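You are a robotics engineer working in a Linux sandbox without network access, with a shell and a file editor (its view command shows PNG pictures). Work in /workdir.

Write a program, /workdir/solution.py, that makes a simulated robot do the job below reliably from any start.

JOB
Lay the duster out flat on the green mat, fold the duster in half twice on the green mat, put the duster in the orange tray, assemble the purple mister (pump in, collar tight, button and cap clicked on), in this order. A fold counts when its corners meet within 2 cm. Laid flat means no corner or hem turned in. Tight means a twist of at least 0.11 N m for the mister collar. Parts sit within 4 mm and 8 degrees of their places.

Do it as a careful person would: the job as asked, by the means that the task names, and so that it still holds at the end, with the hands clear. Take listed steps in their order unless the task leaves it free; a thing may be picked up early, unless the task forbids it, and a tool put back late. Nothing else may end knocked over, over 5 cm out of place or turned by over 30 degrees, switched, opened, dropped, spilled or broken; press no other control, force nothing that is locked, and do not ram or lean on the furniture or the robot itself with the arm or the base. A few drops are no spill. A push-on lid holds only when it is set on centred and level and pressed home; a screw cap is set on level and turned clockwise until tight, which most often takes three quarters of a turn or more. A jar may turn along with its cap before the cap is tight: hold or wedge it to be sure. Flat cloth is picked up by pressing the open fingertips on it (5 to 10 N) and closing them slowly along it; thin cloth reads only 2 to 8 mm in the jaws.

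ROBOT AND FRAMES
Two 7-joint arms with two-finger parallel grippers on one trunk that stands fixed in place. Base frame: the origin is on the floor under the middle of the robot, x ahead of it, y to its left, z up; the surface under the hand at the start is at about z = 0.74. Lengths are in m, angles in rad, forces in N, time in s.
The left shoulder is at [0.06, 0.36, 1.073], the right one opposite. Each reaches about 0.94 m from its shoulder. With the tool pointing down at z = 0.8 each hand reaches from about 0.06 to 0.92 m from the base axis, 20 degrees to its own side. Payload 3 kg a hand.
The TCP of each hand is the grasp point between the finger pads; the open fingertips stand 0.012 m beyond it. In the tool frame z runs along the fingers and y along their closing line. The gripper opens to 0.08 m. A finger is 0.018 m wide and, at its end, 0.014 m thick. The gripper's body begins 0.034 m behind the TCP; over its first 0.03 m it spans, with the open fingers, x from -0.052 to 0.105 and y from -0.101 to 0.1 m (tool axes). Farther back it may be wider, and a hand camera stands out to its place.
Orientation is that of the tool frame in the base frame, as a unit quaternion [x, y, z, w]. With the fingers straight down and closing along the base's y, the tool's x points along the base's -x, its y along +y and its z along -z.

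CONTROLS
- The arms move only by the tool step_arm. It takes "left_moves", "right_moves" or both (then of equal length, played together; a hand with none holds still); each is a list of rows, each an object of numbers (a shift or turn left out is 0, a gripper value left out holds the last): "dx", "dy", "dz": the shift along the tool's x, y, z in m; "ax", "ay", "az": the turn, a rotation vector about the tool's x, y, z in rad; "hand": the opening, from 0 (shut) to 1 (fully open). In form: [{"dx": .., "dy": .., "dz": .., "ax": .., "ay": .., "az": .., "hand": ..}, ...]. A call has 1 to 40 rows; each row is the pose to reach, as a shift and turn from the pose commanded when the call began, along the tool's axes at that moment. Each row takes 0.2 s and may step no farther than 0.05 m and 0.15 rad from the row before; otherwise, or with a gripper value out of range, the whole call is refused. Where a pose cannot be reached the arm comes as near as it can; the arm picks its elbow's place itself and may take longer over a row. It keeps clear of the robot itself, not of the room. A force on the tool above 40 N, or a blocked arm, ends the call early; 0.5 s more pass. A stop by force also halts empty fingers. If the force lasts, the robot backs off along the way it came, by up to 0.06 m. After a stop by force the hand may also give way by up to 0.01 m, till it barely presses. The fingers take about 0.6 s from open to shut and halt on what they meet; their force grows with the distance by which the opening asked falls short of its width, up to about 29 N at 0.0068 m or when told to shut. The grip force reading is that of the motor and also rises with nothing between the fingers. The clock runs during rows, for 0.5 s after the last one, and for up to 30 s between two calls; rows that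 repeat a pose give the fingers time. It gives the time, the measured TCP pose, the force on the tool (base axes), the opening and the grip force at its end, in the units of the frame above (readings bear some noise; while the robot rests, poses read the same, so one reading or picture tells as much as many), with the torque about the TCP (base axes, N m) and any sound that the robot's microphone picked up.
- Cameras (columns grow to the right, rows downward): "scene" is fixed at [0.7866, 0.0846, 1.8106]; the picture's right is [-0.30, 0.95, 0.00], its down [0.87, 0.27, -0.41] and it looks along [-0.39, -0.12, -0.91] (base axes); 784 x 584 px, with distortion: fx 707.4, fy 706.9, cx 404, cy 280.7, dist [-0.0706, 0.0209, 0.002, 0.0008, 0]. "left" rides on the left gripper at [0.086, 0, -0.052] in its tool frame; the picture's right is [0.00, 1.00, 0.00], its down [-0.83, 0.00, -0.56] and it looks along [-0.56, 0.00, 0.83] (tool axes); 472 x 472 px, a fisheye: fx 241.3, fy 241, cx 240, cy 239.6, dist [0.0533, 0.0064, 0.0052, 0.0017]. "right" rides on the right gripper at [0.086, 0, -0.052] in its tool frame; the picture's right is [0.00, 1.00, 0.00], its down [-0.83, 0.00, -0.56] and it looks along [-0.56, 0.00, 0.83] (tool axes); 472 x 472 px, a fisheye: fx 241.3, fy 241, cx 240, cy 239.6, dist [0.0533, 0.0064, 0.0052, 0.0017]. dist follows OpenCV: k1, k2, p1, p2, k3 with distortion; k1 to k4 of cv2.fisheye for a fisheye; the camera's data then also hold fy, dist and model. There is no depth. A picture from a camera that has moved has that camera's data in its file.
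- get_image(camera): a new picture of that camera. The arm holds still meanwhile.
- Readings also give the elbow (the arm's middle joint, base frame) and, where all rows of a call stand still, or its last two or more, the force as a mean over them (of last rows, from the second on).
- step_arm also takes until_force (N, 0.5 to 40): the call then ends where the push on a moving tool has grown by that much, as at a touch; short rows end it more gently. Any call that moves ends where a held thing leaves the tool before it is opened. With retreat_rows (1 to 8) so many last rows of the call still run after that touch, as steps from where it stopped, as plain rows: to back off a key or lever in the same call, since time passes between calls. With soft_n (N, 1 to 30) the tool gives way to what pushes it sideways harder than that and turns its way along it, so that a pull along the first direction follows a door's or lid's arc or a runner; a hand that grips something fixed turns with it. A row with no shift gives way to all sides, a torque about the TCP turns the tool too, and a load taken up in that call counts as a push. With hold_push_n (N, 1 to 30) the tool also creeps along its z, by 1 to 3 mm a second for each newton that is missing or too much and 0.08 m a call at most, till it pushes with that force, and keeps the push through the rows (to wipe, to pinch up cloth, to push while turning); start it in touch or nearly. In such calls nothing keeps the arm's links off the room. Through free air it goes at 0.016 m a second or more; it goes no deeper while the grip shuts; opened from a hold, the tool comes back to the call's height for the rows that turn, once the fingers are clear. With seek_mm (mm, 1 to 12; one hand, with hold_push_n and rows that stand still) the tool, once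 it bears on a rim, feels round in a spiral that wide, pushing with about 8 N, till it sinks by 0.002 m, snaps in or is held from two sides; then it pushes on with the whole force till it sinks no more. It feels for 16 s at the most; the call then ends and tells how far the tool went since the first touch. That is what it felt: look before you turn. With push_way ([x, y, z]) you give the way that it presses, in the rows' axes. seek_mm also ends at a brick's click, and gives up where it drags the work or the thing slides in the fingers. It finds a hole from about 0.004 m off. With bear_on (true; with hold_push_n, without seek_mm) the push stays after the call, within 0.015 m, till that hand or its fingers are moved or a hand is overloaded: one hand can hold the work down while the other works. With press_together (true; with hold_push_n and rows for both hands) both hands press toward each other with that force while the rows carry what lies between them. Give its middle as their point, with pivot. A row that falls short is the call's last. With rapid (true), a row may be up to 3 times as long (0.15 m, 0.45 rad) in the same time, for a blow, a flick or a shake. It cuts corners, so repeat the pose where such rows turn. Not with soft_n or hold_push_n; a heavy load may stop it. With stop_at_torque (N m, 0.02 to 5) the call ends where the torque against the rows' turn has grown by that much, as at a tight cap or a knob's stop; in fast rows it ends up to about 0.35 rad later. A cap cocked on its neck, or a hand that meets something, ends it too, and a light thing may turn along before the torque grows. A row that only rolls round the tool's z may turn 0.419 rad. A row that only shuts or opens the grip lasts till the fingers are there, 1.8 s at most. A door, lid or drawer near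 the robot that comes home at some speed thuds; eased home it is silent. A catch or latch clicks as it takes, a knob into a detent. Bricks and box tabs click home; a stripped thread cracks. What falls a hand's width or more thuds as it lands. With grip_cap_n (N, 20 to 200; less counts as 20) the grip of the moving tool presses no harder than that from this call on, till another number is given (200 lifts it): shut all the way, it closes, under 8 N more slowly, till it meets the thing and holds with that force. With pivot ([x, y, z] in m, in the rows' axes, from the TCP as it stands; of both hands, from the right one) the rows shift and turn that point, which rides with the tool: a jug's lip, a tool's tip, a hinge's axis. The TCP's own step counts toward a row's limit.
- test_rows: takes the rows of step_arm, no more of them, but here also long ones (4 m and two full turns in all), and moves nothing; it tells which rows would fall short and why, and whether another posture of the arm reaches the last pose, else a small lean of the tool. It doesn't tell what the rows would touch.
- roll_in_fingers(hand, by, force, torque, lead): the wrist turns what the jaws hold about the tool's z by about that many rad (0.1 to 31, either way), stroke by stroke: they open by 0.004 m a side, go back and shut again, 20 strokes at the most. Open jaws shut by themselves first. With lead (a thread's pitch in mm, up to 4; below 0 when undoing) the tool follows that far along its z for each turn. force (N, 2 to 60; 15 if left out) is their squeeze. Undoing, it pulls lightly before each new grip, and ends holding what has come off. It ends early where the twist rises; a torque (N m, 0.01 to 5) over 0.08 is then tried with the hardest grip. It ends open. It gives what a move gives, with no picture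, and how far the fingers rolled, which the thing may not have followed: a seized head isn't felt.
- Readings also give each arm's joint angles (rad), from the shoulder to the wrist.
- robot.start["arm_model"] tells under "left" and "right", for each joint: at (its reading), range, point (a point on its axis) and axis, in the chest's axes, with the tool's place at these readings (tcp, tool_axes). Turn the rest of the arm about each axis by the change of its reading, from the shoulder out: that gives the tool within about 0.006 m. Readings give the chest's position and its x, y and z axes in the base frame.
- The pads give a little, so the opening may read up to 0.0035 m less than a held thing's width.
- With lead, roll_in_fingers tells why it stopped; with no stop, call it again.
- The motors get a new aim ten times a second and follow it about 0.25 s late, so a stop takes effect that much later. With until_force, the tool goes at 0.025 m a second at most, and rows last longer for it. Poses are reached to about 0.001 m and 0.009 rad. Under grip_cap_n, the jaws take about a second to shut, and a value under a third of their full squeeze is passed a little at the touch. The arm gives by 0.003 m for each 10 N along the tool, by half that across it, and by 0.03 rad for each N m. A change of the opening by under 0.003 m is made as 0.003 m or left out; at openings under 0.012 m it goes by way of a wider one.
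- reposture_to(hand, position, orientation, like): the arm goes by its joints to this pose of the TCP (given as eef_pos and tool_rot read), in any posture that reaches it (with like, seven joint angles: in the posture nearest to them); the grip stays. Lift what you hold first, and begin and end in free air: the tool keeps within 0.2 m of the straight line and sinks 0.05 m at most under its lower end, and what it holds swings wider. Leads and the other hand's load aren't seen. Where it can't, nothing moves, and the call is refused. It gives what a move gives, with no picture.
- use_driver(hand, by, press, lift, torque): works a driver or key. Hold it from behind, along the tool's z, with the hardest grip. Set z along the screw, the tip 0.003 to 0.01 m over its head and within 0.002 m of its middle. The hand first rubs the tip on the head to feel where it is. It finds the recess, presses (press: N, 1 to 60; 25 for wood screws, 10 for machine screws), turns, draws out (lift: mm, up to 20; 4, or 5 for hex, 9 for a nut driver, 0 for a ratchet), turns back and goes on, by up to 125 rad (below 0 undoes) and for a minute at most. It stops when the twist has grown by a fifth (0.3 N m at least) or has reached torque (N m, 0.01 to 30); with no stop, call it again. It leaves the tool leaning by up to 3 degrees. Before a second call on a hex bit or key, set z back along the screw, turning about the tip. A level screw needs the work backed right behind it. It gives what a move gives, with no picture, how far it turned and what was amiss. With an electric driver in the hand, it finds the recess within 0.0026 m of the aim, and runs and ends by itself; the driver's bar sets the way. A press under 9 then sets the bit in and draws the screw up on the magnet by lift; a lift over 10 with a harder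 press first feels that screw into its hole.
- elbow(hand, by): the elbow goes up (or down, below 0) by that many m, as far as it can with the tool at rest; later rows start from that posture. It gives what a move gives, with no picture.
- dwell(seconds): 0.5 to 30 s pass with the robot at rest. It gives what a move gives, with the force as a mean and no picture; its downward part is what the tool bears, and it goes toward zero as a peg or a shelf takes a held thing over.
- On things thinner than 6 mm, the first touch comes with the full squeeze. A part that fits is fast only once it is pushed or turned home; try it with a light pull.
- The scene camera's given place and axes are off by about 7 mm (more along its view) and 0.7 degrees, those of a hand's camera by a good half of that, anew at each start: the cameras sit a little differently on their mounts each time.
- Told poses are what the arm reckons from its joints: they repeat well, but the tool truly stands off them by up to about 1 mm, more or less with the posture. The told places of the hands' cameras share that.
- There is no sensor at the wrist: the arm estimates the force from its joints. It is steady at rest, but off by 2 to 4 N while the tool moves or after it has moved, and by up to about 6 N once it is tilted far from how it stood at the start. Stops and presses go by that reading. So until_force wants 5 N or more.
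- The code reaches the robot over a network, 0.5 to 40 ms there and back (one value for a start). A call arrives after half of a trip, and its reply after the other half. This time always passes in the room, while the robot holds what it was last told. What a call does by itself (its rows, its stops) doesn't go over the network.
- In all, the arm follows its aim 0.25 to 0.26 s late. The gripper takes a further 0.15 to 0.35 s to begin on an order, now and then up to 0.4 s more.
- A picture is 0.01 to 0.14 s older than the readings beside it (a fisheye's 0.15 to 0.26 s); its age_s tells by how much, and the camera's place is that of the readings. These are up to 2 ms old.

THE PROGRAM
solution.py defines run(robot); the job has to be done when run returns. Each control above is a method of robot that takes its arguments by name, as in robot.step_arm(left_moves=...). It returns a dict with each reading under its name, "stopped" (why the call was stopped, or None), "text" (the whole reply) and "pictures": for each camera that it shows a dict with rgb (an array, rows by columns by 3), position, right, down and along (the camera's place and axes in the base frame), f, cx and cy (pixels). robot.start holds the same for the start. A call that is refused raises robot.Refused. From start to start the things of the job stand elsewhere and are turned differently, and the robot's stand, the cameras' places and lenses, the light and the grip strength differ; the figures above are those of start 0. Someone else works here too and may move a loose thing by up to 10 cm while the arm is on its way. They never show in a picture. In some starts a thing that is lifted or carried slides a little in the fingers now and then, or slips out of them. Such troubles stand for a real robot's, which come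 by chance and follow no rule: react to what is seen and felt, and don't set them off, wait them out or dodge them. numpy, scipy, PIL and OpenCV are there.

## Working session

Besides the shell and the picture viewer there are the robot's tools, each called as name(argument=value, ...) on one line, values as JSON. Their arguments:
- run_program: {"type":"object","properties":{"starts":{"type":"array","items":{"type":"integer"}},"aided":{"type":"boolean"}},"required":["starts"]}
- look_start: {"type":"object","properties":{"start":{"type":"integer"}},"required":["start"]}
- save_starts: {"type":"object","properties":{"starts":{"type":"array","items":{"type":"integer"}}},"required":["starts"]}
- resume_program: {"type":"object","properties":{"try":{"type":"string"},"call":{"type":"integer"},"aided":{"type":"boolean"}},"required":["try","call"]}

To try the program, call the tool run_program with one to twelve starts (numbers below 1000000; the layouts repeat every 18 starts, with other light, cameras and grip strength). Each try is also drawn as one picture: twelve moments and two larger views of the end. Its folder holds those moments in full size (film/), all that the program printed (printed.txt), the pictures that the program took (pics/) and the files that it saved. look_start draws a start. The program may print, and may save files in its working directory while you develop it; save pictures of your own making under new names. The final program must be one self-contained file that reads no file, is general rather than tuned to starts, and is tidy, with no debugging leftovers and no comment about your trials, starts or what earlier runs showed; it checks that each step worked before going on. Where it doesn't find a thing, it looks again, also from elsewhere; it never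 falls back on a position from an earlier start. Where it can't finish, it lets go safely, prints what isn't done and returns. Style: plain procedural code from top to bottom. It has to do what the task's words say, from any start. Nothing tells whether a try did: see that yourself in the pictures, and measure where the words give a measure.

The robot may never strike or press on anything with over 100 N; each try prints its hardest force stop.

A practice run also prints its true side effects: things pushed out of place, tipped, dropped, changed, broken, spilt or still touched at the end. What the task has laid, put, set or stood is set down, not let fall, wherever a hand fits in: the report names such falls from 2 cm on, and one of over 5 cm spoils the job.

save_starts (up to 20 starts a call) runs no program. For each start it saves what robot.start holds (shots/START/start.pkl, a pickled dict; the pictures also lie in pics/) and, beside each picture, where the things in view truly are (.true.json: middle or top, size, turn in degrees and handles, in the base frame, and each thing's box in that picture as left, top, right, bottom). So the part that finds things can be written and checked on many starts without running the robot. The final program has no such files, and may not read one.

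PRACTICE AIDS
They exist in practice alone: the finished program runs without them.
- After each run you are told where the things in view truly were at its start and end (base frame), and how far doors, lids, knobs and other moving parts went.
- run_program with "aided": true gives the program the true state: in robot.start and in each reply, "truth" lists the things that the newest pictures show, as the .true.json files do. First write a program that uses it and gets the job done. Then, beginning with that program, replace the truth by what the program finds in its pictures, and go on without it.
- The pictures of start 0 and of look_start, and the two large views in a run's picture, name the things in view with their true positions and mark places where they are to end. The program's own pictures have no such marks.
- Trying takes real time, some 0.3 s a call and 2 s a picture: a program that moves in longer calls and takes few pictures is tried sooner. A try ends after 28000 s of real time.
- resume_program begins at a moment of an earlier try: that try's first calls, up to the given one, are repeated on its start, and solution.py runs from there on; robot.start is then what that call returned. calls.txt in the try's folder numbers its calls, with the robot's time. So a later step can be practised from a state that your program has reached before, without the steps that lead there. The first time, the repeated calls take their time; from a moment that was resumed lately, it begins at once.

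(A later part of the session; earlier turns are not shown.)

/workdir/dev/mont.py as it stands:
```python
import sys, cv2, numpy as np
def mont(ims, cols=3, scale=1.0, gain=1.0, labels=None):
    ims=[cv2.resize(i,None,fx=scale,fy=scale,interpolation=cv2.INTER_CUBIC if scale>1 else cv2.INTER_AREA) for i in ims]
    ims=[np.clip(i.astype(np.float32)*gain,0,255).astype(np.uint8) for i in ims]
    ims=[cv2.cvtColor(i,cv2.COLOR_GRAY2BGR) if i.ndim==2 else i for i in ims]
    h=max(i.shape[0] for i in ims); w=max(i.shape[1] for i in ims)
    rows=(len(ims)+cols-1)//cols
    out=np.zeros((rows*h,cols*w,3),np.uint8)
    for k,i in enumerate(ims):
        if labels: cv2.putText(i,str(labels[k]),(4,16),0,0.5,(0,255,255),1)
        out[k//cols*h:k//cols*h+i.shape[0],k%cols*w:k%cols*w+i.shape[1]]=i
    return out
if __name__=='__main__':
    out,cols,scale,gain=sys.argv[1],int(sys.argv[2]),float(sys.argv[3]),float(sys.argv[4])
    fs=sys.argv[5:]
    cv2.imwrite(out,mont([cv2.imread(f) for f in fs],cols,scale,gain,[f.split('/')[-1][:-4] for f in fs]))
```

```bash
cd /workdir; cat src/10_motion.py src/15_hand.py src/80_run.py; cat dev/e50.py dev/show.py dev/mh.py
```

```text
import cv2
import numpy as np
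from scipy import ndimage
from scipy.optimize import least_squares
from scipy.spatial.transform import Rotation

cv2.setNumThreads(1)

TABLE = 0.74
TIP = 0.012                     # the fingertips stand this far beyond the TCP
FULL_OPEN = 0.08
HANDS = ("left", "right")
SIDE = {"left": 1.0, "right": -1.0}
SHOULDER = {"left": np.array([0.06, 0.36, 1.073]), "right": np.array([0.06, -0.36, 1.073])}
DOWN = np.diag([-1.0, 1.0, -1.0])
UP = np.array([0.0, 0.0, 1.0])

now = {}                        # the robot, its latest readings and what has been measured so far


# ---------------------------------------------------------------- poses
# A pose is [x, y, z, yaw, lean_x, lean_y]: the tool points down, is turned by yaw about the vertical
# (its camera then lies toward yaw + pi) and is leaned by a level rotation vector.

def unit(v):
    v = np.asarray(v, float)
    return v / (np.linalg.norm(v) + 1e-12)


def heading(angle):
    return np.array([np.cos(angle), np.sin(angle)])


def bearing(v):
    return float(np.arctan2(v[1], v[0]))


def wrap(angle):
    return (angle + np.pi) % (2 * np.pi) - np.pi


def turned(vector):
    return Rotation.from_rotvec(vector).as_matrix()


def pose(xy, z, yaw, pitch=0.0, roll=0.0):
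    """A positive pitch raises the hand's camera."""
    lean = pitch * heading(yaw + np.pi / 2) - roll * heading(yaw)
    return np.array([xy[0], xy[1], z, yaw, lean[0], lean[1]])


def shifted(q, by):
    return q + np.r_[by, np.zeros(6 - len(by))]


def axes(q):
    return turned([q[4], q[5], 0.0]) @ turned([0.0, 0.0, q[3]]) @ DOWN


def middle_yaw(hand, q):
    """The yaw at which the last joint is in the middle of its range."""
    wrist = q[:3] - 0.207 * axes(q)[:, 2]
    return bearing(wrist - SHOULDER[hand]) - SIDE[hand] * 0.9


def unwound(hand, q):
    """The same pose with the yaw counted so that the wrist can turn to it."""
    middle = middle_yaw(hand, q)
    return np.r_[q[:3], middle + wrap(q[3] - middle), q[4:]]


def pose_of(hand, point, matrix):
    swing = np.cross(-UP, matrix[:, 2])
    lean = unit(swing) * np.arctan2(np.linalg.norm(swing), -matrix[2, 2])
    upright = turned(-lean) @ matrix @ DOWN
    return unwound(hand, np.r_[point, bearing(upright[:, 0]), lean[:2]])


def tool(hand):
    return pose_of(hand, np.array(now[hand + "_eef_pos"]), Rotation.from_quat(now[hand + "_tool_rot"]).as_matrix())


def stretch(hand, q):
    """The distance from the shoulder to the wrist."""
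    along = axes(q)[:, 2]
    back = SHOULDER[hand] - (q[:3] - 0.207 * along)
    return float(np.linalg.norm(back - 0.088 * unit(back - along * (back @ along))))


def can_reach(hand, q):
    return 0.24 < stretch(hand, q) < 0.705 and abs(wrap(q[3] - middle_yaw(hand, q))) < 2.35


def leaned_to_reach(hand, q):
    """The pose, with the fingers leaning outward as far as the arm needs to get there."""
    out = unit((q[:3] - SHOULDER[hand])[:2])
    for lean in np.arange(0.0, 1.1, 0.02):
        trial = shifted(q, [0, 0, 0, 0, lean * out[1], -lean * out[0]])
        if stretch(hand, trial) < 0.69:
            break
    return trial


def arm_frames(hand, joints):
    """A point on each joint's axis, these axes, and the tool's place and axes."""
    model = now["arm_model"][hand]
    matrix, shift = np.array(now["chest axes"], float).T, np.array(now["chest position"], float)
    points, spins = np.array(model["point"]), np.array(model["axis"])
    steps = turned(spins * (joints - model["at"])[:, None])
    for i, step in enumerate(steps):
        point = points[i].copy()
        points[i], spins[i] = shift + matrix @ point, matrix @ spins[i]
        shift, matrix = shift + matrix @ (point - step @ point), matrix @ step
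    return points, spins, shift + matrix @ model["tcp"], matrix @ np.array(model["tool_axes"]).T


def posture(hand, q):
    """Joint angles for the pose, with the elbow up and no joint near its end; None if there are none."""
    low, high = np.array(now["arm_model"][hand]["range"]).T
    joints = np.array([0.5, 0.1, 0.0, 2.0, 0.0, 1.05, -0.4])
    start = pose_of(hand, *arm_frames(hand, joints)[2:])
    for share in np.r_[np.linspace(0.07, 1.0, 14), np.ones(26)]:
        aim = start + (unwound(hand, q) - start) * share
        points, spins, place, matrix = arm_frames(hand, joints)
        error = np.r_[aim[:3] - place, Rotation.from_matrix(axes(aim) @ matrix.T).as_rotvec()]
        jacobian = np.r_[np.cross(spins, place - points).T, spins.T]
        inverse = jacobian.T @ np.linalg.inv(jacobian @ jacobian.T + 2e-4 * np.eye(6))
        spare = np.linalg.svd(jacobian)[2][-1]
        pull = -0.5 * ((2 * joints - low - high) / (high - low)) ** 9 - 0.3 * joints * [0, 0, 1, 0, 0, 0, 0]
        change = inverse @ error + spare * (spare @ pull)
        joints = np.clip(joints + change / max(1.0, 2 * np.abs(change).max()), low + 0.04, high - 0.04)
    return joints if np.linalg.norm(error[:3]) < 0.002 and np.linalg.norm(error[3:]) < 0.01 else None


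# ---------------------------------------------------------------- moving

def order(control, **arguments):
    started = time.time()  #dev
    reply = getattr(now["robot"], control)(**arguments)
    now.update({name: value for name, value in reply.items() if name != "pictures"})
    log_call(control, arguments, reply, started)  #dev
    return reply


def opening(hand):
    return now[hand + "_gripper_width"]


def row_to(start, goal, width=None):
    back = axes(start).T
    change = np.r_[back @ (goal[:3] - start[:3]), Rotation.from_matrix(back @ axes(goal)).as_rotvec()]
    row = dict(zip(("dx", "dy", "dz", "ax", "ay", "az"), map(float, change)))
    if width is not None:
        row["hand"] = float(np.clip(width / FULL_OPEN, 0.0, 1.0))
    return row


def follow(paths, step=0.08, turn=0.3, widths=None, rest=0, **options):
    """Move the hands together through their lists of poses. Returns why they were stopped, or None."""
    widths = widths or {}
    last = {hand: tool(hand) for hand in paths}
    track = []
    for goals in zip(*paths.values()):
        goals = dict(zip(paths, goals))
        count = max(max(np.linalg.norm((goals[h] - last[h])[:3]) / step, np.linalg.norm((goals[h] - last[h])[3:]) / turn)
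                    for h in paths)
        count = max(1, int(np.ceil(count - 0.02)))
        track += [{h: last[h] + (goals[h] - last[h]) * (i + 1) / count for h in paths} for i in range(count)]
        last = goals
    track += [last] * rest
    if step > 0.048 or turn > 0.145:
        options["rapid"] = True
    while track:
        start = {hand: tool(hand) for hand in paths}
        count = 1
        while count < min(40, len(track)) and all(np.linalg.norm((track[count][h] - start[h])[3:]) < 3.0 for h in paths):
            count += 1
        rows = {h + "_moves": [row_to(start[h], goals[h], widths.get(h)) for goals in track[:count]] for h in paths}
        aim, track = track[count - 1], track[count:]
        if order("step_arm", **rows, **options)["stopped"]:
            return now["stopped"]
        if any(np.linalg.norm(gap[:3]) > 0.02 or np.linalg.norm(gap[3:]) > 0.1 for gap in (tool(h) - aim[h] for h in paths)):
            return "out of reach"
    return None


def move(hand, *goals, width=None, **options):
    return follow({hand: list(goals)}, widths={hand: width}, **options)


def creep(hand, *goals, step=0.03, **options):
    return move(hand, *goals, step=step, turn=0.14, **options)


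def set_jaws(widths, rows=1, **options):
    moves = {hand + "_moves": [{"hand": float(np.clip(width / FULL_OPEN, 0.0, 1.0))}] * rows for hand, width in widths.items()}
    return order("step_arm", **moves, **options)


def swing(hand, q):
    """Go to a pose through free air, and into a good posture for it."""
    joints = posture(hand, q)
    try:
        if joints is not None:
            return order("reposture_to", hand=hand, position=q[:3].tolist(), like=joints.tolist(),
                         orientation=Rotation.from_matrix(axes(q)).as_quat().tolist())["stopped"]
    except now["robot"].Refused as error:
        log("REFUSED", hand, q.round(3), joints.round(2), error)  #dev
        pass
    log("NO POSTURE", hand, q.round(3), joints)  #dev
    return move(hand, unwound(hand, q))


def raised(hand, q, height):
    return leaned_to_reach(hand, np.r_[q[:2], height, q[3:]]) if q[2] < height - 0.005 else q


def travel(goals, height=0.98, widths=None, **options):
    """Up to a safe height, across, and down to the goals."""
    far = {hand: q for hand, q in sorted(goals.items()) if np.abs((unwound(hand, q) - tool(hand)) * [10, 10, 0, 1, 1, 1]).max() > 0.1}
    low = {hand: [raised(hand, tool(hand), height)] for hand in far if tool(hand)[2] < height - 0.005}
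    stop = follow(low) if low else None
    if all(tool(hand)[2] > min(0.9, height - 0.01) for hand in low):
        stop = None
    for hand, goal in far.items():
        stop = stop or swing(hand, raised(hand, goal, height))
    return stop or follow({hand: [unwound(hand, goal)] for hand, goal in goals.items()}, widths=widths, **options)


def parking(hand):
    return pose([0.40, SIDE[hand] * 0.42 + now.get("mat", [0.0, 0.1])[1]], 1.08, 0.0)


# ---------------------------------------------------------------- the hand's shape, in the tool frame

def block(x, y, z):
    lines = [np.linspace(low, high, int(np.ceil((high - low) / 0.009)) + 1) for low, high in (x, y, z)]
    grid = np.stack(np.meshgrid(*lines, indexing="ij"), -1)
    shell = np.ones(grid.shape[:3], bool)
    shell[1:-1, 1:-1, 1:-1] = False
    return grid[shell]


BODY = np.concatenate([block((-0.021, 0.021), (-0.102, 0.102), (-0.07, -0.034)),
                       block((-0.032, 0.032), (-0.102, 0.102), (-0.105, -0.07)),
                       block((-0.053, -0.028), (-0.017, 0.017), (-0.078, -0.038)),
                       block((0.073, 0.109), (-0.016, 0.016), (-0.08, -0.044)),
                       block((0.03, 0.073), (-0.012, 0.012), (-0.1, -0.06)),
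                       block((-0.045, 0.045), (-0.045, 0.045), (-0.2, -0.105)),
                       block((-0.07, -0.03), (-0.07, -0.03), (-0.14, -0.1))])
FINGER = np.array([[x, share * np.interp(z, [-0.034, 0.0, TIP], [0.026, 0.016, 0.014]), z]
                   for x in (-0.0095, -0.003, 0.003, 0.0095) for share in (0.0, 0.33, 0.67, 1.0)
                   for z in np.linspace(-0.034, TIP, 9)])


def body_points(q):
    return q[:3] + BODY @ axes(q).T


def finger_points(q, width):
    one = FINGER + [0.0, width / 2, 0.0]
    return q[:3] + np.concatenate([one, one * [1, -1, 1]]) @ axes(q).T


# ---------------------------------------------------------------- the job

def do_job(start):
    """Returns what isn't done, or None."""
    if not find_mat(start):
        return "the green mat is not to be found"
    make_way_for("right")
    if look_for_tray() is None:
        return "the orange tray is not to be found"
    now["bottle"] = look_for_bottle()
    if now["bottle"] is None:
        return "the mister's bottle is not to be found"
    return put_duster_away() or assemble_mister()


def clear_hands():
    """Set down whatever is still held, and park both arms."""
    for hand in HANDS:
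        if now[hand + "_finger_force"] > 8 and has_something(hand):
            creep(hand, np.r_[tool(hand)[:2], TOUCH + 0.005, tool(hand)[3:]], until_force=6)
            let_go([hand], min(FULL_OPEN, opening(hand) + 0.02))
    for hand in HANDS:
        travel({hand: parking(hand)})


def run(robot):
    now.clear()
    now.update({name: value for name, value in robot.start.items() if name != "pictures"}, robot=robot)
    try:
        problem = do_job(robot.start)
    except robot.Refused as refusal:
        problem = "a move was refused: " + str(refusal)
    clear_hands()
    print("The job is done." if problem is None else "Not done: " + problem + ".")
import traceback
def run(robot):
    begin(robot); k=start_number(); t0=time.time(); now['until']=t0+2400; now['peek']=1
    now['iron']=(0,1.0,8.0)[k%3]
    find_mat(robot.start); make_way_for('right'); look_for_tray(); now['bottle']=look_for_bottle()
    try: log('RESULT duster',put_duster_away(),'call',now['calls'],'t',now['time'],round(time.time()-t0))
    except Exception: log('RESULT ERROR',traceback.format_exc())
    try: log('RESULT mister',assemble_mister(),'call',now['calls'],'t',now['time'],round(time.time()-t0))
    except Exception: log('RESULT ERROR',traceback.format_exc())
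    clear_hands()
def show(v,tag='flat?'):
    if v is None: log('LOOK',now['npic'],tag,'call',now['calls'],'t',now['time'],0); return
    log('LOOK',now['npic'],tag,'call',now['calls'],'t',now['time'],round(cloth_area(v)/0.09,3),[(int(e['length']*1000),int(e['stray']*1000)) for e in cloth_edges(v)],truth('duster'))
def gaps(way):
    if not truth('duster'): return ('no truth',)
    c=np.array(truth('duster')['own_corners']); m=c.mean(0)
    return 'along',((c-m)[:,:2]@heading(way)*1000).round(),'across',((c-m)[:,:2]@heading(way+np.pi/2)*1000).round(),'z',(c[:,2]*1000-743).round(),'xy',round(1000*max(np.linalg.norm((a-b)[:2]) for a in c for b in c)),'max',round(1000*max(np.linalg.norm(a-b) for a in c for b in c))
def pair_gaps():
    if not truth('duster'): return None
    c=np.array(truth('duster')['own_corners']); d=np.linalg.norm(c[:,None]-c,axis=2)+np.eye(4)
    return (d.min(1)*1000).round()
NAME={'bottle':'mister bottle','pump':'mister pump','collar':'mister collar','button':'spray button','cap':'mister cap'}
OFF={'bottle':0.0625,'pump':0.052,'collar':-0.003,'button':0,'cap':0}
def error_of(kind,part):
    kind=kind.split()[0]; t=truth(NAME[kind])
    return None if t is None else ((part[:3]-OFF[kind]*part[3:]-t['centre'])*1000).round(1)
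def check_held(hand,kind,held,tag):
    if not now.get('truth'): return
    shot=picture(hand); t=truth(NAME[kind]); b=truth('mister bottle'); p=truth('mister pump')
    part=out_of_hand(tool(hand),held); e=error_of(kind,part)
    seen,share=fit_part([shot],kind,part,(0.003,0.003,0.003,0.1),(6,3,2,1.5))
    log(tag,kind,'p%d'%now['npic'],'call',now['calls'],'err(tool)',None if e is None else (e@axes(tool(hand))).round(1),'seen',((into_hand(tool(hand),seen)-held)*[1000,1000,1000,57,57,57]).round(1),round(share,2),'true',t and (t['centre'],t['tilt']),'bottle',b and b['centre'][:2],'pump',p and p['centre'])
def in_tool(hand,kind,part):
    e=error_of(kind,part)
    return None if e is None else (e@axes(tool(hand))).round(1)
def keep_note(**k):
    pickle.dump(k,open(f"n{now['npic']:03d}.pkl",'wb'))
def true_offset(kind):
    t=truth(NAME[kind]); b=truth('mister bottle'); p=truth('mister pump')
    if t is None or b is None: return None
    return ((np.array(t['centre'])-b['centre'])[:2]*1000).round(1), t['centre'][2], t['tilt'], 'bottle', b['centre'][:2], b['tilt'], 'pump', p and (((np.array(p['centre'])-b['centre'])[:2]*1000).round(1), p['tilt'])
def dev_stage():
    view=look_at_duster(); pts=cell_places(view)[view['mask']][::20]
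    c=[at_mat(x,y) for x in np.arange(-0.15,0.16,0.03) for y in np.arange(-0.13,0.14,0.03)]
    c=[p for p in c if 0.42<p[0]<0.62 and p[1]<0.2]
    now['stage']=max(c,key=lambda p:min(np.linalg.norm(pts-p,axis=1).min(),0.11)-0.1*p[1])
    log('STAGE',now['stage'],np.linalg.norm(pts-now['stage'],axis=1).min())
```

```bash
cd /workdir; sed -n 286,396p src/50_cloth_move.py; cat src/40_cloth_see.py
```

```text
    let_go([hand])


def take_second_corner():
    """Laid down by both hands, the duster is a triangle. Its tip is the corner next to the right hand's."""
    taut, way = np.clip(hands_apart(), 0.22, 0.4), 0.12
    span = min(taut, 0.29)
    end = at_mat(-0.125, -0.115) + span / 2 * heading(way + np.pi / 2)
    move_pair([held_pair(end + 0.12 * heading(way), way, 1.15, taut, 0.0)], 0.05, 0.2, rest=2)
    arc = [held_pair(middle, way, z, span, 0.0) for middle, z in laying_arc(end + 0.28 * heading(way), end, 1.01, 0.8)]
    if not hang_up(arc[0]) or not lay_down(arc[1:]):
        return False
    set_jaws({"left": 0.04})
    aside = shifted(pose(at_mat(-0.135, -0.125), 0.815, np.pi / 2), [0, 0, 0, 0, 0.1, -0.35])
    creep("left", shifted(tool("left"), [0.03, 0, 0.1]), step=0.04)
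    swing("right", aside)
    view = cloth_view(look_from("left", view_pose("left", at_mat(0.01, 0.1), 1.14, -0.3, 0.4)))
    tips = [] if view is None else [tip for tip in cloth_tips(view) if is_corner(tip, 2.0)]
    tips = [tip for tip in tips if 0.17 < np.linalg.norm(tip["at"] - aside[:2]) < 0.32 and tip["behind"] @ unit(aside[:2] - tip["at"]) > 0.8]
    log("APEX", now["npic"], [(t["at"] - now["mat"][:2], t["angle"], np.linalg.norm(t["at"] - aside[:2])) for t in tips], truth("duster"))  #dev
    if not tips:
        return False
    tip = min(tips, key=lambda tip: bearing(tip["at"] - aside[:2]))
    inward = heading(bearing(tip["behind"]) - np.pi / 2)
    return pinch({"left": corner_pose("left", tip["at"], tip["behind"], inward)})


def hem_grips(view, inward):
    """The two hands' poses on the ends of the hem from which the duster lies this way; None if they can't take it."""
    rim = cloth_rim(view)
    first, last = (np.argmax(rim @ heading(inward + side * 0.75 * np.pi)) for side in (1, -1))
    hem = np.roll(rim, -first, 0)[:(last - first) % len(rim)]
    if np.linalg.norm(rim[last] - rim[first]) < 0.19:
        return None
    hem = hem[len(hem) // 5:-len(hem) // 5]
    along = np.linalg.svd(hem - hem.mean(0), full_matrices=False)[2][0]
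    along, inward = along * np.sign(along[1]), along[::-1] * [1, -1]
    inward = inward * np.sign(inward @ (rim.mean(0) - hem.mean(0)))
    line = np.arange(-46, 47) * view["cell"]
    offsets = np.stack(np.meshgrid(line, line, indexing="ij"), -1)
    pads = (np.abs(offsets @ along) < END_INSET - 0.002) & (np.abs(offsets @ inward) < HEM_INSET - 0.002)
    places = cell_places(view)
    places = places[(cv2.erode(view["mask"].astype(np.uint8), pads.astype(np.uint8)) > 0) & on_mat(places, 0.012)]
    if len(places) < 100:
        return None
    poses = {hand: pinch_pose(hand, places[np.argmax(places @ (SIDE[hand] * along - inward))],
                              bearing(-SIDE[hand] * along) + np.array([0.0, 0.12, -0.12, 0.24, -0.24])) for hand in HANDS}
    log("HEM", round(float(np.linalg.norm(rim[last] - rim[first])), 3), round(bearing(inward), 2), {h: None if q is None else (q[:2] - now["mat"][:2]).round(3) for h, q in poses.items()})  #dev
    if any(q is None for q in poses.values()) or np.linalg.norm((poses["left"] - poses["right"])[:2]) < 0.16:
        return None
    return poses


def spread_out(drawn):
    """The hands hold a hem by its ends. They hang the duster up and draw it this way onto the mat, so that the trailing hem lies smooth."""
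    ahead = np.cos(drawn)
    start = at_mat(np.clip(now["mat"][0] - 0.2 * ahead, 0.31, 0.845) - now["mat"][0], 0.02)
    if lift(HANDS, 0.12) or not hang_up(held_pair(start, 0.0, 1.0, max(0.2, hands_apart() - 0.012))):
        return False
    span = pull_taut(DUSTER - 0.025)
    if not lay_down([held_pair(middle, 0.0, z, span) for middle, z in laying_arc(start, at_mat(0.1 * ahead, 0.02), 1.0, TOUCH + FLAP)]):
        return False
    put_hem_down(HANDS, heading(drawn))
    return True


def is_flat(view, stray):
    """Whether the duster lies on the mat with four full corners and four straight hems of the full length."""
    edges = cloth_edges(view)
    return (len(edges) == 4 and cloth_area(view) > 0.962 * DUSTER ** 2 and on_mat(cloth_rim(view), -0.002).all()
            and all(is_corner(edge["tips"][0], 0.72) and edge["stray"] < stray and abs(edge["length"] - DUSTER) < 0.011 for edge in edges))


def lay_flat(view):
    """Begins with this view of the duster. Returns the view of the flat duster, or None."""
    hangings, passes, strokes, drawn, least = 0, 0, 0, 0.0, 0.8
    while view is not None:
        if time.time() > now.get("until", np.inf): return None  #dev
        share = cloth_area(view) / DUSTER ** 2
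        corners = corner_strokes(view, drawn) if share > least and strokes < 4 else None
        if is_flat(view, 0.009 if corners else 0.0115):
            break
        poses = hem_grips(view, drawn) if share > least and passes < (5 if share > 0.69 else 2) and not corners else None
        done = True
        if corners:
            tug(corners)
            strokes += 1
        elif poses:
            passes, strokes = passes + 1, 0
            if not pinch(poses) and max(map(opening, HANDS)) < 0.02:
                let_go(HANDS, WIDE)
            else:
                drawn = np.pi - drawn
                done = holding(HANDS) and spread_out(drawn)
        elif hangings < 12:
            hangings, passes, strokes, drawn, least = hangings + 1, 0, 0, 0.0, 0.47
            done = take_any_edge(view, hangings - 1) and take_lowest_corner() and take_second_corner() and spread_out(drawn)
        else:
            return None
        if not done:
            log("MISS")  #dev
            give_up_grips()
            drawn, least = 0.0, 0.8
        view = find_duster()
    return view


# ---------------------------------------------------------------- folding

LENGTHWISE = -np.pi / 6         # the way along the duster once it is folded
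SCOOP = 0.045                   # so much of an edge is pushed up into the jaws
# ---------------------------------------------------------------- seeing the duster

STRIPES = 0.0353                # from one red stripe to the next


def on_mat(points, margin=0.0):
    mat = now["mat"]
    offset = np.asarray(points)[..., :2] - mat[:2]
    return np.maximum(np.abs(offset @ heading(mat[2])), np.abs(offset @ heading(mat[2] + np.pi / 2))) < mat[3] - margin


def cell_places(view):
    return to_world(view, np.stack(np.meshgrid(*map(np.arange, view["seen"].shape[::-1])), -1))


def cloth_view(shot, centre=None, z=MAT_TOP + 0.002):
    """A top view with the duster's mask, or None where it isn't to be seen."""
    view = top_view(shot, now["mat"][:2] if centre is None else centre, 0.29, z)
    red, blue, light = tints(view["rgb"])
    mat = on_mat(cell_places(view), 0.004) & view["seen"]
    green = mat & (red < -0.35)
    bare = np.median(red[green]) if green.sum() > 500 else -0.65
    dyed = opened((red > 0.3) & (blue > -0.2) & (blue < 0.25) & view["seen"], 1)
    woven = closed(dyed, 14)
    mask = opened(np.where(mat, (red > 0.55 * bare) & (blue < 0.3) & grown(dyed, 24), woven), 2)
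    found = [p for p in patches(mask, 3000) if (p & dyed).sum() > 0.35 * p.sum()]
    if not found:
        return None
    view.update(mask=ndimage.binary_fill_holes(found[0]), red=red, light=light)
    return view


def cloth_rim(view):
    """The outline, counter-clockwise, with a point every millimetre."""
    rim = to_world(view, ndimage.gaussian_filter1d(outline(view["mask"]), 2.0, axis=0, mode="wrap"))
    rim = rim if cv2.contourArea(rim.astype(np.float32), True) > 0 else rim[::-1]
    run = np.r_[0.0, np.cumsum(np.linalg.norm(np.diff(rim, axis=0), axis=1))]
    return np.stack([np.interp(np.arange(0.0, run[-1], 0.001), run, rim[:, k]) for k in (0, 1)], 1)


def cloth_tips(view, most=99):
    """The outline's tips, counter-clockwise: where their two edges would meet, the ways along these, and the outline to the next tip.
    Where there are too many, those are left out that add the least to the area between them."""
    rim = cloth_rim(view)
    ahead, behind = np.roll(rim, -35, 0) - rim, np.roll(rim, 35, 0) - rim
    angles = (np.arctan2(behind[:, 1], behind[:, 0]) - np.arctan2(ahead[:, 1], ahead[:, 0])) % (2 * np.pi)
    found = np.flatnonzero((angles == ndimage.minimum_filter1d(angles, 70, mode="wrap")) & (angles < 2.25))
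    while len(found) > most:
        found = np.delete(found, np.argmax([cv2.contourArea(np.delete(rim[found], i, 0).astype(np.float32)) for i in range(len(found))]))
    tips = []
    for index, following in zip(found, np.r_[found[1:], found[:1] + len(rim)]):
        runs = [rim[(index + way * np.arange(14, 72)) % len(rim)] for way in (1, -1)]
        ways = [np.linalg.svd(run - run.mean(0), full_matrices=False)[2][0] for run in runs]
        ways = [way * np.sign(way @ (run[-1] - run[0])) for way, run in zip(ways, runs)]
        steps = np.linalg.lstsq(np.c_[ways[0], -ways[1]], runs[1].mean(0) - runs[0].mean(0), rcond=None)[0]
        meeting = runs[0].mean(0) + steps[0] * ways[0]
        blunt = np.linalg.norm(meeting - rim[index])
        tips.append({"at": meeting if blunt < 0.02 else rim[index], "end": rim[index], "ahead": ways[0], "behind": ways[1],
                     "blunt": blunt, "angle": (bearing(ways[1]) - bearing(ways[0])) % (2 * np.pi), "edge": rim[np.arange(index, following) % len(rim)]})
    return tips


def is_corner(tip, leeway=1.0):
    return abs(tip["angle"] - np.pi / 2) < 0.3 * leeway and tip["blunt"] < 0.012 * leeway


def cloth_edges(view, most=99):
    """The edges from tip to tip: both tips, the length, how far the outline strays from it, and the way into the cloth."""
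    tips = cloth_tips(view, most)
    edges = []
    for first, second in zip(tips, tips[1:] + tips[:1]):
        inward = bearing(second["at"] - first["at"]) + np.pi / 2
        edges.append({"tips": (first, second), "length": np.linalg.norm(second["at"] - first["at"]), "inward": wrap(inward),
                      "stray": np.abs((first["edge"] - first["at"]) @ heading(inward)).max()})
    return edges


def edge_middle(edge):
    """The point of the outline halfway between the edge's tips."""
    first, second = (tip["at"] for tip in edge["tips"])
    line = edge["tips"][0]["edge"]
    return line[np.argmin(np.abs((line - (first + second) / 2) @ (second - first)))]


def cloth_area(view):
    return view["mask"].sum() * view["cell"] ** 2




def outer_corner(view, spot, outward):
    """Where the outermost edges of the layers meet, and the way that this corner points; it is looked for near this spot and way."""
    rim = cloth_rim(view)
    rim = rim[np.linalg.norm(rim - spot, axis=1) < 0.15]
    if len(rim) < 100:
        return None
    rim = rim[np.linalg.norm(rim - rim[np.argmax(rim @ heading(outward))], axis=1) < 0.085]
    fits = []
    for way in outward + np.arange(-0.4, 0.4, 0.01):
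        normals = np.array([heading(way - np.pi / 4), heading(way + np.pi / 4)])
        reach = (rim @ normals.T).max(0)
        fits.append(((reach - rim @ normals.T).min(1).mean(), reach @ normals, way))
    log("CORNER", now.get("npic"), spot, round(outward, 2), min(fits, key=lambda fit: fit[0]), truth("duster"))  #dev
    return min(fits, key=lambda fit: fit[0])[1:]


def stripes(view, corner, inward):
    """The top layer's stripes that run across this way: how evenly they lie where they are worst (1 is quite even),
    and how far inside the corner they begin."""
    inner = ndimage.distance_transform_edt(view["mask"]) * view["cell"]
    weight, places = (inner > 0.004).astype(np.float32), cell_places(view) - corner
    wave = np.exp(-2j * np.pi * (places @ heading(inward) / STRIPES - 0.25))

    def local(values):
        return ndimage.gaussian_filter(values * weight, 0.017 / view["cell"]) / (ndimage.gaussian_filter(weight, 0.017 / view["cell"]) + 1e-6)

    signal = (view["red"] - local(view["red"])) * wave
    near, inside = local(signal.real) + 1j * local(signal.imag), inner > 0.014
    mean, start = near[inside].mean(), near[inside & (np.linalg.norm(places, axis=-1) < 0.07)].sum()
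    return (near[inside] / mean).real.min(), -np.angle(start) * STRIPES / (2 * np.pi)
```

```bash
cd /workdir; grep -E "RESULT|NECK|OPEN|SWEPT|IRON|TNECK|DRAWN|TFREE|TPRESS|MEET|TRAYBOX|DOWN|TENT" runs/090_start51/log.txt | cut -c1-260; cat dev/raw.py; cat dev/off.py; ls dev | tr '\n' ' '
```

```text
TRAYBOX 9 [ 0.68291566 -0.30056976] [0.21 0.21 0.21 0.21] {'name': 'duster tray', 'top': [0.685, -0.3, 0.744], 'size': [0.196, 0.196], 'yaw': -90.0}
RESULT flat 23 call 129 t 187.8 1.0
RESULT fold1 26 call 152 True [2. 2. 2. 2.]
DOWN 27 [([-5.7, 2.2, 7.8], [-0.06, 0.12, 0.0]), ([0.5, 4.7, 4.0], [-0.17, 0.21, 0.03])] {'name': 'duster', 'centre': [0.573, -0.012, 0.745], 'corners': [[0.409, 0.001, 0.744], [0.668, -0.144, 0.744], [0.74, -0.018, 0.751], [0.482, 0.126, 0.754]], 'top_z': 0.7
TENT 28 [([-10.7, -1.3, 17.9], 0.0122), ([-5.0, 7.8, 11.5], 0.0127)] {'name': 'duster', 'centre': [0.574, -0.012, 0.746], 'corners': [[0.436, -0.014, 0.743], [0.669, -0.143, 0.744], [0.739, -0.016, 0.75], [0.504, 0.111, 0.752]], 'top_z': 0.769, 'own_corners': 
NECK 29 along [ 133.  129. -132. -130.] across [ 1. -0. -2.  1.] z [ 1.  3. 24.  2.] xy 264 max 265
OPEN 35 [-1.4, -0.6, 1.0] along [ 14.  10.  -4. -21.] across [-0. -1.  1.  1.] z [ 1.  3. 24. 19.] xy 36 max 40
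SWEPT 36 [-1.8, -0.1, 0.8] along [ 4.  1. -2. -3.] across [ 0. -1. -0.  1.] z [1. 2. 4. 6.] xy 7 max 9
RESULT fold2 37 call 183 along [  7.   3.  -0. -10.] across [ 1. -0. -1. -0.] z [ 1.  3.  7. 17.] xy 17 max 23
MEET 37 0.62 9 157.5 5.8
MEET 37 0.77 4 157.9 1.2
TRAYBOX 38 [ 0.68291566 -0.29956976] [0.208 0.21  0.208 0.21 ] {'name': 'duster tray', 'top': [0.685, -0.3, 0.744], 'size': [0.196, 0.196], 'yaw': -90.0}
DOWN 39 [([1.4, -2.7, 6.5], [0.07, -0.22, -0.01])] {'name': 'duster', 'centre': [0.636, -0.046, 0.747], 'corners': [[0.538, -0.074, 0.745], [0.669, -0.143, 0.744], [0.739, -0.016, 0.748], [0.609, 0.056, 0.744]], 'top_z': 0.762, 'own_corners': [[0.669, -0.143, 
TENT 40 [([-0.8, -5.4, 7.7], 0.0122)] {'name': 'duster', 'centre': [0.636, -0.046, 0.747], 'corners': [[0.539, -0.074, 0.746], [0.676, -0.12, 0.744], [0.739, -0.016, 0.748], [0.61, 0.056, 0.745]], 'top_z': 0.766, 'own_corners': [[0.658, -0.114, 0.744], [0.657,
TNECK 41 along [ 0.  0.  1. -2.] across [  5.   4.   2. -12.] z [ 2.  5. 24. 18.] xy 17 max 24
TRAYBOX 42 [ 0.75619624 -0.4064433 ] [0.20733272 0.21460341 0.20733272 0.21460341] {'name': 'duster tray', 'top': [0.755, -0.404, 0.744], 'size': [0.196, 0.196], 'yaw': -62.0}
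RESULT tray 42 call 214 None along [ 20.   7. -10. -16.] across [-18. -11.   5.  24.] z [11. 11.  6.  1.] xy 55 max 56
MEET 43 -2.89 -7 156.9 inf
MEET 43 -1.97 -14 191.9 inf
RESULT duster the duster is not laid flat call 509 t 806.0 2400
RESULT mister the mister's collar is not tight call 774 t 1150.7 2874
exec(open('/workdir/dev/off.py').read())
# raw.py cols scale flip run:n,n ...
ims=[];lab=[]
for a in sys.argv[4:]:
    run,ns=a.split(':')
    for n in ns.split(','):
        if not os.path.exists(f'/workdir/runs/{run}/p{int(n):03d}.pkl'): continue
        p=load(run,int(n)); im=bgr(p['rgb'],min(2.0,210/np.percentile(p['rgb'],97)))
        d=truth('duster')
        if d and p['camera']!='scene':
            for i,c in enumerate(d['own_corners']):
                q=project(p,np.array(c)); 
                if np.abs(q).max()<2000: cv2.circle(im,tuple(int(x) for x in q),4,[(255,255,0),(0,255,255),(255,0,0),(0,255,0)][i],-1)
        if sys.argv[3]=='1': im=np.ascontiguousarray(im[::-1,::-1])
        ims.append(im); lab.append(f'{run[9:]}:{n}')
cv2.imwrite('/workdir/v/a.png',mont(ims,int(sys.argv[1]),float(sys.argv[2]),1,lab))
"""exec this for offline work"""
import sys, glob
sys.path.insert(0, '/workdir/dev')
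exec(open('/workdir/dev/devhead.py').read() + ''.join(open(f).read() for f in sorted(glob.glob('/workdir/src/*.py'))))
from mont import mont
def log(*a): print(*a)
np.set_printoptions(suppress=True, linewidth=200)
def load(run, n):
    p = pickle.load(open(f'/workdir/runs/{run}/p{n:03d}.pkl', 'rb'))
    if p.get('mount'): now['mount'] = p['mount']
    if p.get('mat') is not None: now['mat'] = p['mat']
    if p.get('mount'): get_cream(run, p)
    now['truth'] = p.get('truth') or []
    return p
def bgr(rgb, gain=1.0): return np.ascontiguousarray(np.clip(rgb[..., ::-1] * float(gain), 0, 255).astype(np.uint8))
base.py build.py cam.py crop.py devhead.py e1.py e10.py e11.py e12.py e13.py e14.py e15.py e16.py e17.py e18.py e19.py e2.py e20.py e21.py e22.py e23.py e3.py e30.py e31.py e32.py e33.py e34.py e35.py e36.py e37.py e38.py e39.py e4.py e40.py e5.py e50.py e6.py e7.py e8.py e9.py f2.sh f3.sh k1.py k2.py k3.py k4.py k5.py k6.py lg.sh lint.py looks.sh m1.py m2.py m3.py m4.py m5.py m6.py m7.py m8.py mh.py ml.sh mont.py off.py old50.py old50b.py old50c.py old50d.py old50e.py old50f.py old50g.py old50h.py old50i.py old50j.py old70.py ov.py own.py raw.py show.py side.py sl.sh st.py sumc.py sy.py t1.py t10.py t11.py t12.py t13.py t14.py t15.py t16.py t17.py t18.py t19.py t2.py t20.py t21.py t22.py t23.py t3.py t30.py t31.py t32.py t33.py t34.py t35.py t36.py t4.py t5.py t6.py t7.py t8.py t9.py tell.py tops.py x.py zm.py 
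```

```bash
cd /workdir; for k in 40 42 43 51; do echo == $k; grep -E "RESULT|NECK|OPEN|SWEPT|IRON|TNECK|DRAWN|TFREE|TPRESS|MEET" runs/090_start$k/log.txt | cut -c1-200; done; awk '/TNECK/{f=1} f{print} /RESULT tray/{if(f)exit}' runs/090_start51/log.txt | cut -c1-330
```

```text
== 40
RESULT flat 38 call 259 t 380.8 0.98
RESULT fold1 41 call 282 True [8. 2. 2. 8.]
NECK 44 along [-133.  131.  131. -129.] across [ 1. -2. -3.  4.] z [ 2.  1.  3. 27.] xy 265 max 265
OPEN 50 [-1.4, 0.0, -1.2] along [-27.  12.  11.   4.] across [-3.  2.  1.  0.] z [18.  1.  3.  9.] xy 39 max 43
SWEPT 51 [-2.7, -0.5, 0.9] along [-9.  5.  5. -1.] across [-3.  2.  1. -0.] z [8. 1. 3. 4.] xy 15 max 17
IRON 52 [0.8, 1.8, 2.1] [-1.8, -0.7, 2.9] along [-9.  5.  5. -1.] across [-3.  2.  1. -0.] z [10.  0.  1.  2.] xy 15 max 18
RESULT fold2 53 call 317 along [-12.   6.   6.  -0.] across [-4.  3.  1. -0.] z [17.  1.  3.  7.] xy 19 max 25
MEET 53 0.66 13 159.4 9.6
MEET 53 0.79 4 163.4 7.0
TNECK 57 along [-3.  5. -2. -1.] across [-6.  6.  3. -2.] z [19.  2. 13. 10.] xy 14 max 22
DRAWN 58 0.0038 along [ 12. -49.  20.  17.] across [-54. 155. -48. -53.] z [22.  1. 16. 13.] xy 218 max 219
TFREE 59 along [  4. -52.  28.  20.] across [-57. 162. -49. -55.] z [29.  1. 17. 17.] xy 229 max 229
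TPRESS 60 [-2.2, -0.6, 0.2] along [  4. -52.  28.  20.] across [-57. 162. -49. -55.] z [29.  1. 17. 17.] xy 229 max 229
RESULT tray 61 call 347 0.058 along [  4. -52.  28.  20.] across [-57. 162. -50. -55.] z [29.  1. 17. 17.] xy 229 max 229
MEET 64 -7.55 8 123.2 inf
MEET 64 -1.31 10 168.7 inf
RESULT duster the duster is not laid flat call 559 t 838.3 2491
RESULT mister the mister's cap is not on call 1288 t 1805.7 3977
== 42
RESULT flat 61 call 540 t 787.4 1.0
RESULT fold1 64 call 568 True [ 7. 16. 16.  7.]
NECK 67 along [ 133. -130. -129.  126.] across [-1. -5.  6.  0.] z [ 1.  7. 21.  3.] xy 263 max 263
OPEN 73 [-0.5, 0.1, 0.4] along [ 15. -25.   2.   8.] across [-7. -1. 13. -5.] z [ 1. 23. 33.  3.] xy 41 max 46
SWEPT 74 [-0.3, 0.2, 0.7] along [ 1. -2.  7. -6.] across [-5. -2. 12. -5.] z [1. 7. 4. 2.] xy 22 max 22
RESULT fold2 75 call 600 along [ 3. -9. 10. -4.] across [-4. -3. 11. -5.] z [ 1. 21.  6.  2.] xy 23 max 28
MEET 75 0.35 13 162.0 15.6
MEET 75 0.59 1 161.0 4.2
TNECK 79 along [21. -7. -7. -7.] across [-3. -1. 12. -9.] z [ 1. 30.  3.  3.] xy 33 max 41
RESULT tray 80 call 631 None along [ 78. -44. -22. -11.] across [-18.  11.  18. -11.] z [ 3.  4.  9. 14.] xy 125 max 125
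MEET 81 -3.98 -17 126.8 inf
MEET 81 -0.48 9 184.8 inf
RESULT duster the duster is not laid flat call 692 t 1011.9 2542
RESULT mister the mister's cap is not on call 1179 t 1739.2 3594
== 43
RESULT flat 61 call 450 t 673.2 0.98
RESULT fold1 64 call 474 True [11. 11.  4.  4.]
NECK 67 along [ 134.  131. -132. -132.] across [-3.  3.  1. -0.] z [ 1. 11. 20.  2.] xy 266 max 267
OPEN 73 [0.5, -0.6, -2.4] along [ 16.  15.  -6. -26.] across [-1.  3. -3.  2.] z [ 1. 10. 14. 18.] xy 42 max 45
SWEPT 74 [-1.0, -0.4, -0.7] along [ 13.  12.  -8. -16.] across [-0.  2. -2.  1.] z [ 1.  6. 11. 18.] xy 29 max 33
IRON 75 [-0.9, 0.1, 0.6] [-0.8, 0.4, -1.0] along [ 13.  12.  -9. -15.] across [-0.  2. -2.  1.] z [ 1.  3. 10. 17.] xy 28 max 32
RESULT fold2 76 call 509 along [ 13.  11.  -8. -16.] across [-1.  4. -3. -0.] z [ 1. 11. 11. 18.] xy 29 max 34
MEET 76 0.04 -13 166.2 inf
MEET 76 0.75 3 157.2 0.4
MEET 76 0.04 -13 166.2 inf
MEET 76 0.75 3 157.2 0.4
RESULT duster the duster is not laid flat call 563 t 850.5 2536
RESULT mister the mister's cap is not on call 1229 t 1731.8 3767
== 51
RESULT flat 23 call 129 t 187.8 1.0
RESULT fold1 26 call 152 True [2. 2. 2. 2.]
NECK 29 along [ 133.  129. -132. -130.] across [ 1. -0. -2.  1.] z [ 1.  3. 24.  2.] xy 264 max 265
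OPEN 35 [-1.4, -0.6, 1.0] along [ 14.  10.  -4. -21.] across [-0. -1.  1.  1.] z [ 1.  3. 24. 19.] xy 36 max 40
SWEPT 36 [-1.8, -0.1, 0.8] along [ 4.  1. -2. -3.] across [ 0. -1. -0.  1.] z [1. 2. 4. 6.] xy 7 max 9
RESULT fold2 37 call 183 along [  7.   3.  -0. -10.] across [ 1. -0. -1. -0.] z [ 1.  3.  7. 17.] xy 17 max 23
MEET 37 0.62 9 157.5 5.8
MEET 37 0.77 4 157.9 1.2
TNECK 41 along [ 0.  0.  1. -2.] across [  5.   4.   2. -12.] z [ 2.  5. 24. 18.] xy 17 max 24
RESULT tray 42 call 214 None along [ 20.   7. -10. -16.] across [-18. -11.   5.  24.] z [11. 11.  6.  1.] xy 55 max 56
MEET 43 -2.89 -7 156.9 inf
MEET 43 -1.97 -14 191.9 inf
RESULT duster the duster is not laid flat call 509 t 806.0 2400
RESULT mister the mister's collar is not tight call 774 t 1150.7 2874
TNECK 41 along [ 0.  0.  1. -2.] across [  5.   4.   2. -12.] z [ 2.  5. 24. 18.] xy 17 max 24
#198 t=288.4 (22s)  n21  R [0.6915, -0.3079, 0.7868] [0.59, -0.0, -0.01] F[-4.6, 0.6, 7.2] w0.0041 J[0.1, 0.7, 0.0, 1.9, -0.0, 0.6, -0.5] | stops so far: 1, the hardest at 41 N stopped in row 17 (right hand): the force on the tool passed its limit at 41 N (the readings are from after the stop); the commanded pose is now the meas
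#199 t=289.5 (6s)  n3  L [0.4005, 0.4377, 1.0805] [0.0, 0.01, 0.0] F[0.9, 0.6, 0.1] w0.0797 J[-0.2, -0.6, -0.0, 2.6, -0.0, 1.1, -0.2] R [0.6916, -0.3079, 0.7869] [0.59, -0.0, -0.01] F[-1.6, -0.6, 5.9] w0.0041 J[0.1, 0.7, 0.0, 1.9, -0.0, 0.6, -0.5] | stops so far: 1, the hardest at 41 N
#200 t=290.9 (5s)  n1  L [0.4004, 0.4378, 1.0805] [-0.0, 0.0, 0.0] F[1.0, 0.6, 0.0] w0.0397 J[-0.2, -0.6, -0.0, 2.6, -0.0, 1.1, -0.2] | stops so far: 1, the hardest at 41 N
#201 t=291.8 (5s)  n2  L [0.4001, 0.4377, 1.1605] [0.0, 0.01, 0.0] F[-0.1, 2.0, -0.8] w0.0397 J[-0.2, -0.7, -0.0, 2.5, -0.0, 1.3, -0.2] | stops so far: 1, the hardest at 41 N
#202 t=292.9 (5s)  n1  L [0.4, 0.4377, 1.1604] [0.0, 0.0, 0.0] F[-0.1, 1.1, -0.4] w0.0 J[-0.2, -0.7, -0.0, 2.5, -0.0, 1.3, -0.2] | stops so far: 1, the hardest at 41 N
#203 t=294.2 (5s)  n1  L [0.3999, 0.4378, 1.1604] [0.0, 0.0, 0.0] F[0.0, 1.0, -0.2] w0.04 J[-0.2, -0.7, -0.0, 2.5, -0.0, 1.3, -0.2] | stops so far: 1, the hardest at 41 N
#204 t=295.1 (5s)  n1  L [0.4005, 0.4374, 1.0803] [0.0, 0.01, 0.0] F[0.4, 0.8, -0.8] w0.04 J[-0.2, -0.6, -0.0, 2.6, -0.0, 1.1, -0.2] | stops so far: 1, the hardest at 41 N
#205 t=300.2 (25s)  n23  R [0.5141, 0.0164, 0.7791] [1.2, 0.0, 0.0] F[-1.3, -0.3, 0.9] w0.0041 J[0.5, 0.6, 0.2, 2.0, -0.3, 0.5, -0.3] | stops so far: 1, the hardest at 41 N
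#206 t=301.5 (4s)  n1  R [0.5142, 0.0166, 0.7798] [1.2, 0.0, 0.0] F[-1.7, -0.3, 0.2] w0.0402 J[0.5, 0.6, 0.2, 2.0, -0.3, 0.5, -0.3] | stops so far: 1, the hardest at 41 N
#207 t=302.4 (3s)  n2  R [0.5138, 0.0173, 0.8593] [1.2, 0.0, 0.0] F[0.1, -0.4, -0.5] w0.0402 J[0.4, 0.4, 0.3, 2.1, -0.2, 0.6, -0.4] | stops so far: 1, the hardest at 41 N
#208 t=303.6 (1s)  n1  R [0.514, 0.017, 0.8592] [1.2, 0.0, 0.0] F[-0.3, -0.2, -0.5] w0.0 J[0.4, 0.4, 0.3, 2.1, -0.2, 0.6, -0.4] | stops so far: 1, the hardest at 41 N
#209 t=304.9 (1s)  n1  R [0.514, 0.017, 0.8592] [1.2, 0.0, 0.0] F[-0.4, -0.1, -0.5] w0.04 J[0.4, 0.4, 0.3, 2.1, -0.2, 0.6, -0.4] | stops so far: 1, the hardest at 41 N
#210 t=305.6 (1s)  n1  L [0.4002, 0.4379, 1.08] [0.0, -0.0, -0.0] F[0.7, 0.3, -1.0] w0.04 J[-0.2, -0.6, -0.0, 2.6, -0.0, 1.1, -0.2] | stops so far: 1, the hardest at 41 N
#211 t=306.5 (1s)  n2  R [0.5143, 0.0163, 0.9804] [1.2, 0.0, -0.0] F[-0.1, -0.8, 0.0] w0.04 J[0.4, 0.2, 0.3, 2.0, -0.1, 0.9, -0.4] | stops so far: 1, the hardest at 41 N
#212 t=308.9 (2s) reposture_to n0 {'hand': 'right', 'position': [0.6811959350509433, -0.2995697632885359, 1.076258531431326], 'like': [0.08951730773624315, 0.42072845362613626, -0.0008470066580428144, 1.433397392092272, 0.02488754193179506, 1.5660723556347964, 0.08503158680536241], 'orientation': [0.0, 0.9902159962126371, 8.5445
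#213 t=311.1 (2s)  n2  R [0.6816, -0.3001, 1.0766] [0.0, -0.0, 0.28] F[-1.5, -0.4, -1.0] w0.0799 J[0.1, 0.4, 0.0, 1.4, 0.0, 1.6, 0.1] | stops so far: 1, the hardest at 41 N
#214 image right -> p042
TRAYBOX 42 [ 0.75619624 -0.4064433 ] [0.20733272 0.21460341 0.20733272 0.21460341] {'name': 'duster tray', 'top': [0.755, -0.404, 0.744], 'size': [0.196, 0.196], 'yaw': -62.0}
RESULT tray 42 call 214 None along [ 20.   7. -10. -16.] across [-18. -11.   5.  24.] z [11. 11.  6.  1.] xy 55 max 56
```

```bash
cd /workdir; python3 dev/raw.py 4 0.85 1 090_start51:35,36,37,38,39,40,41,42
```

```text
(no output)
```

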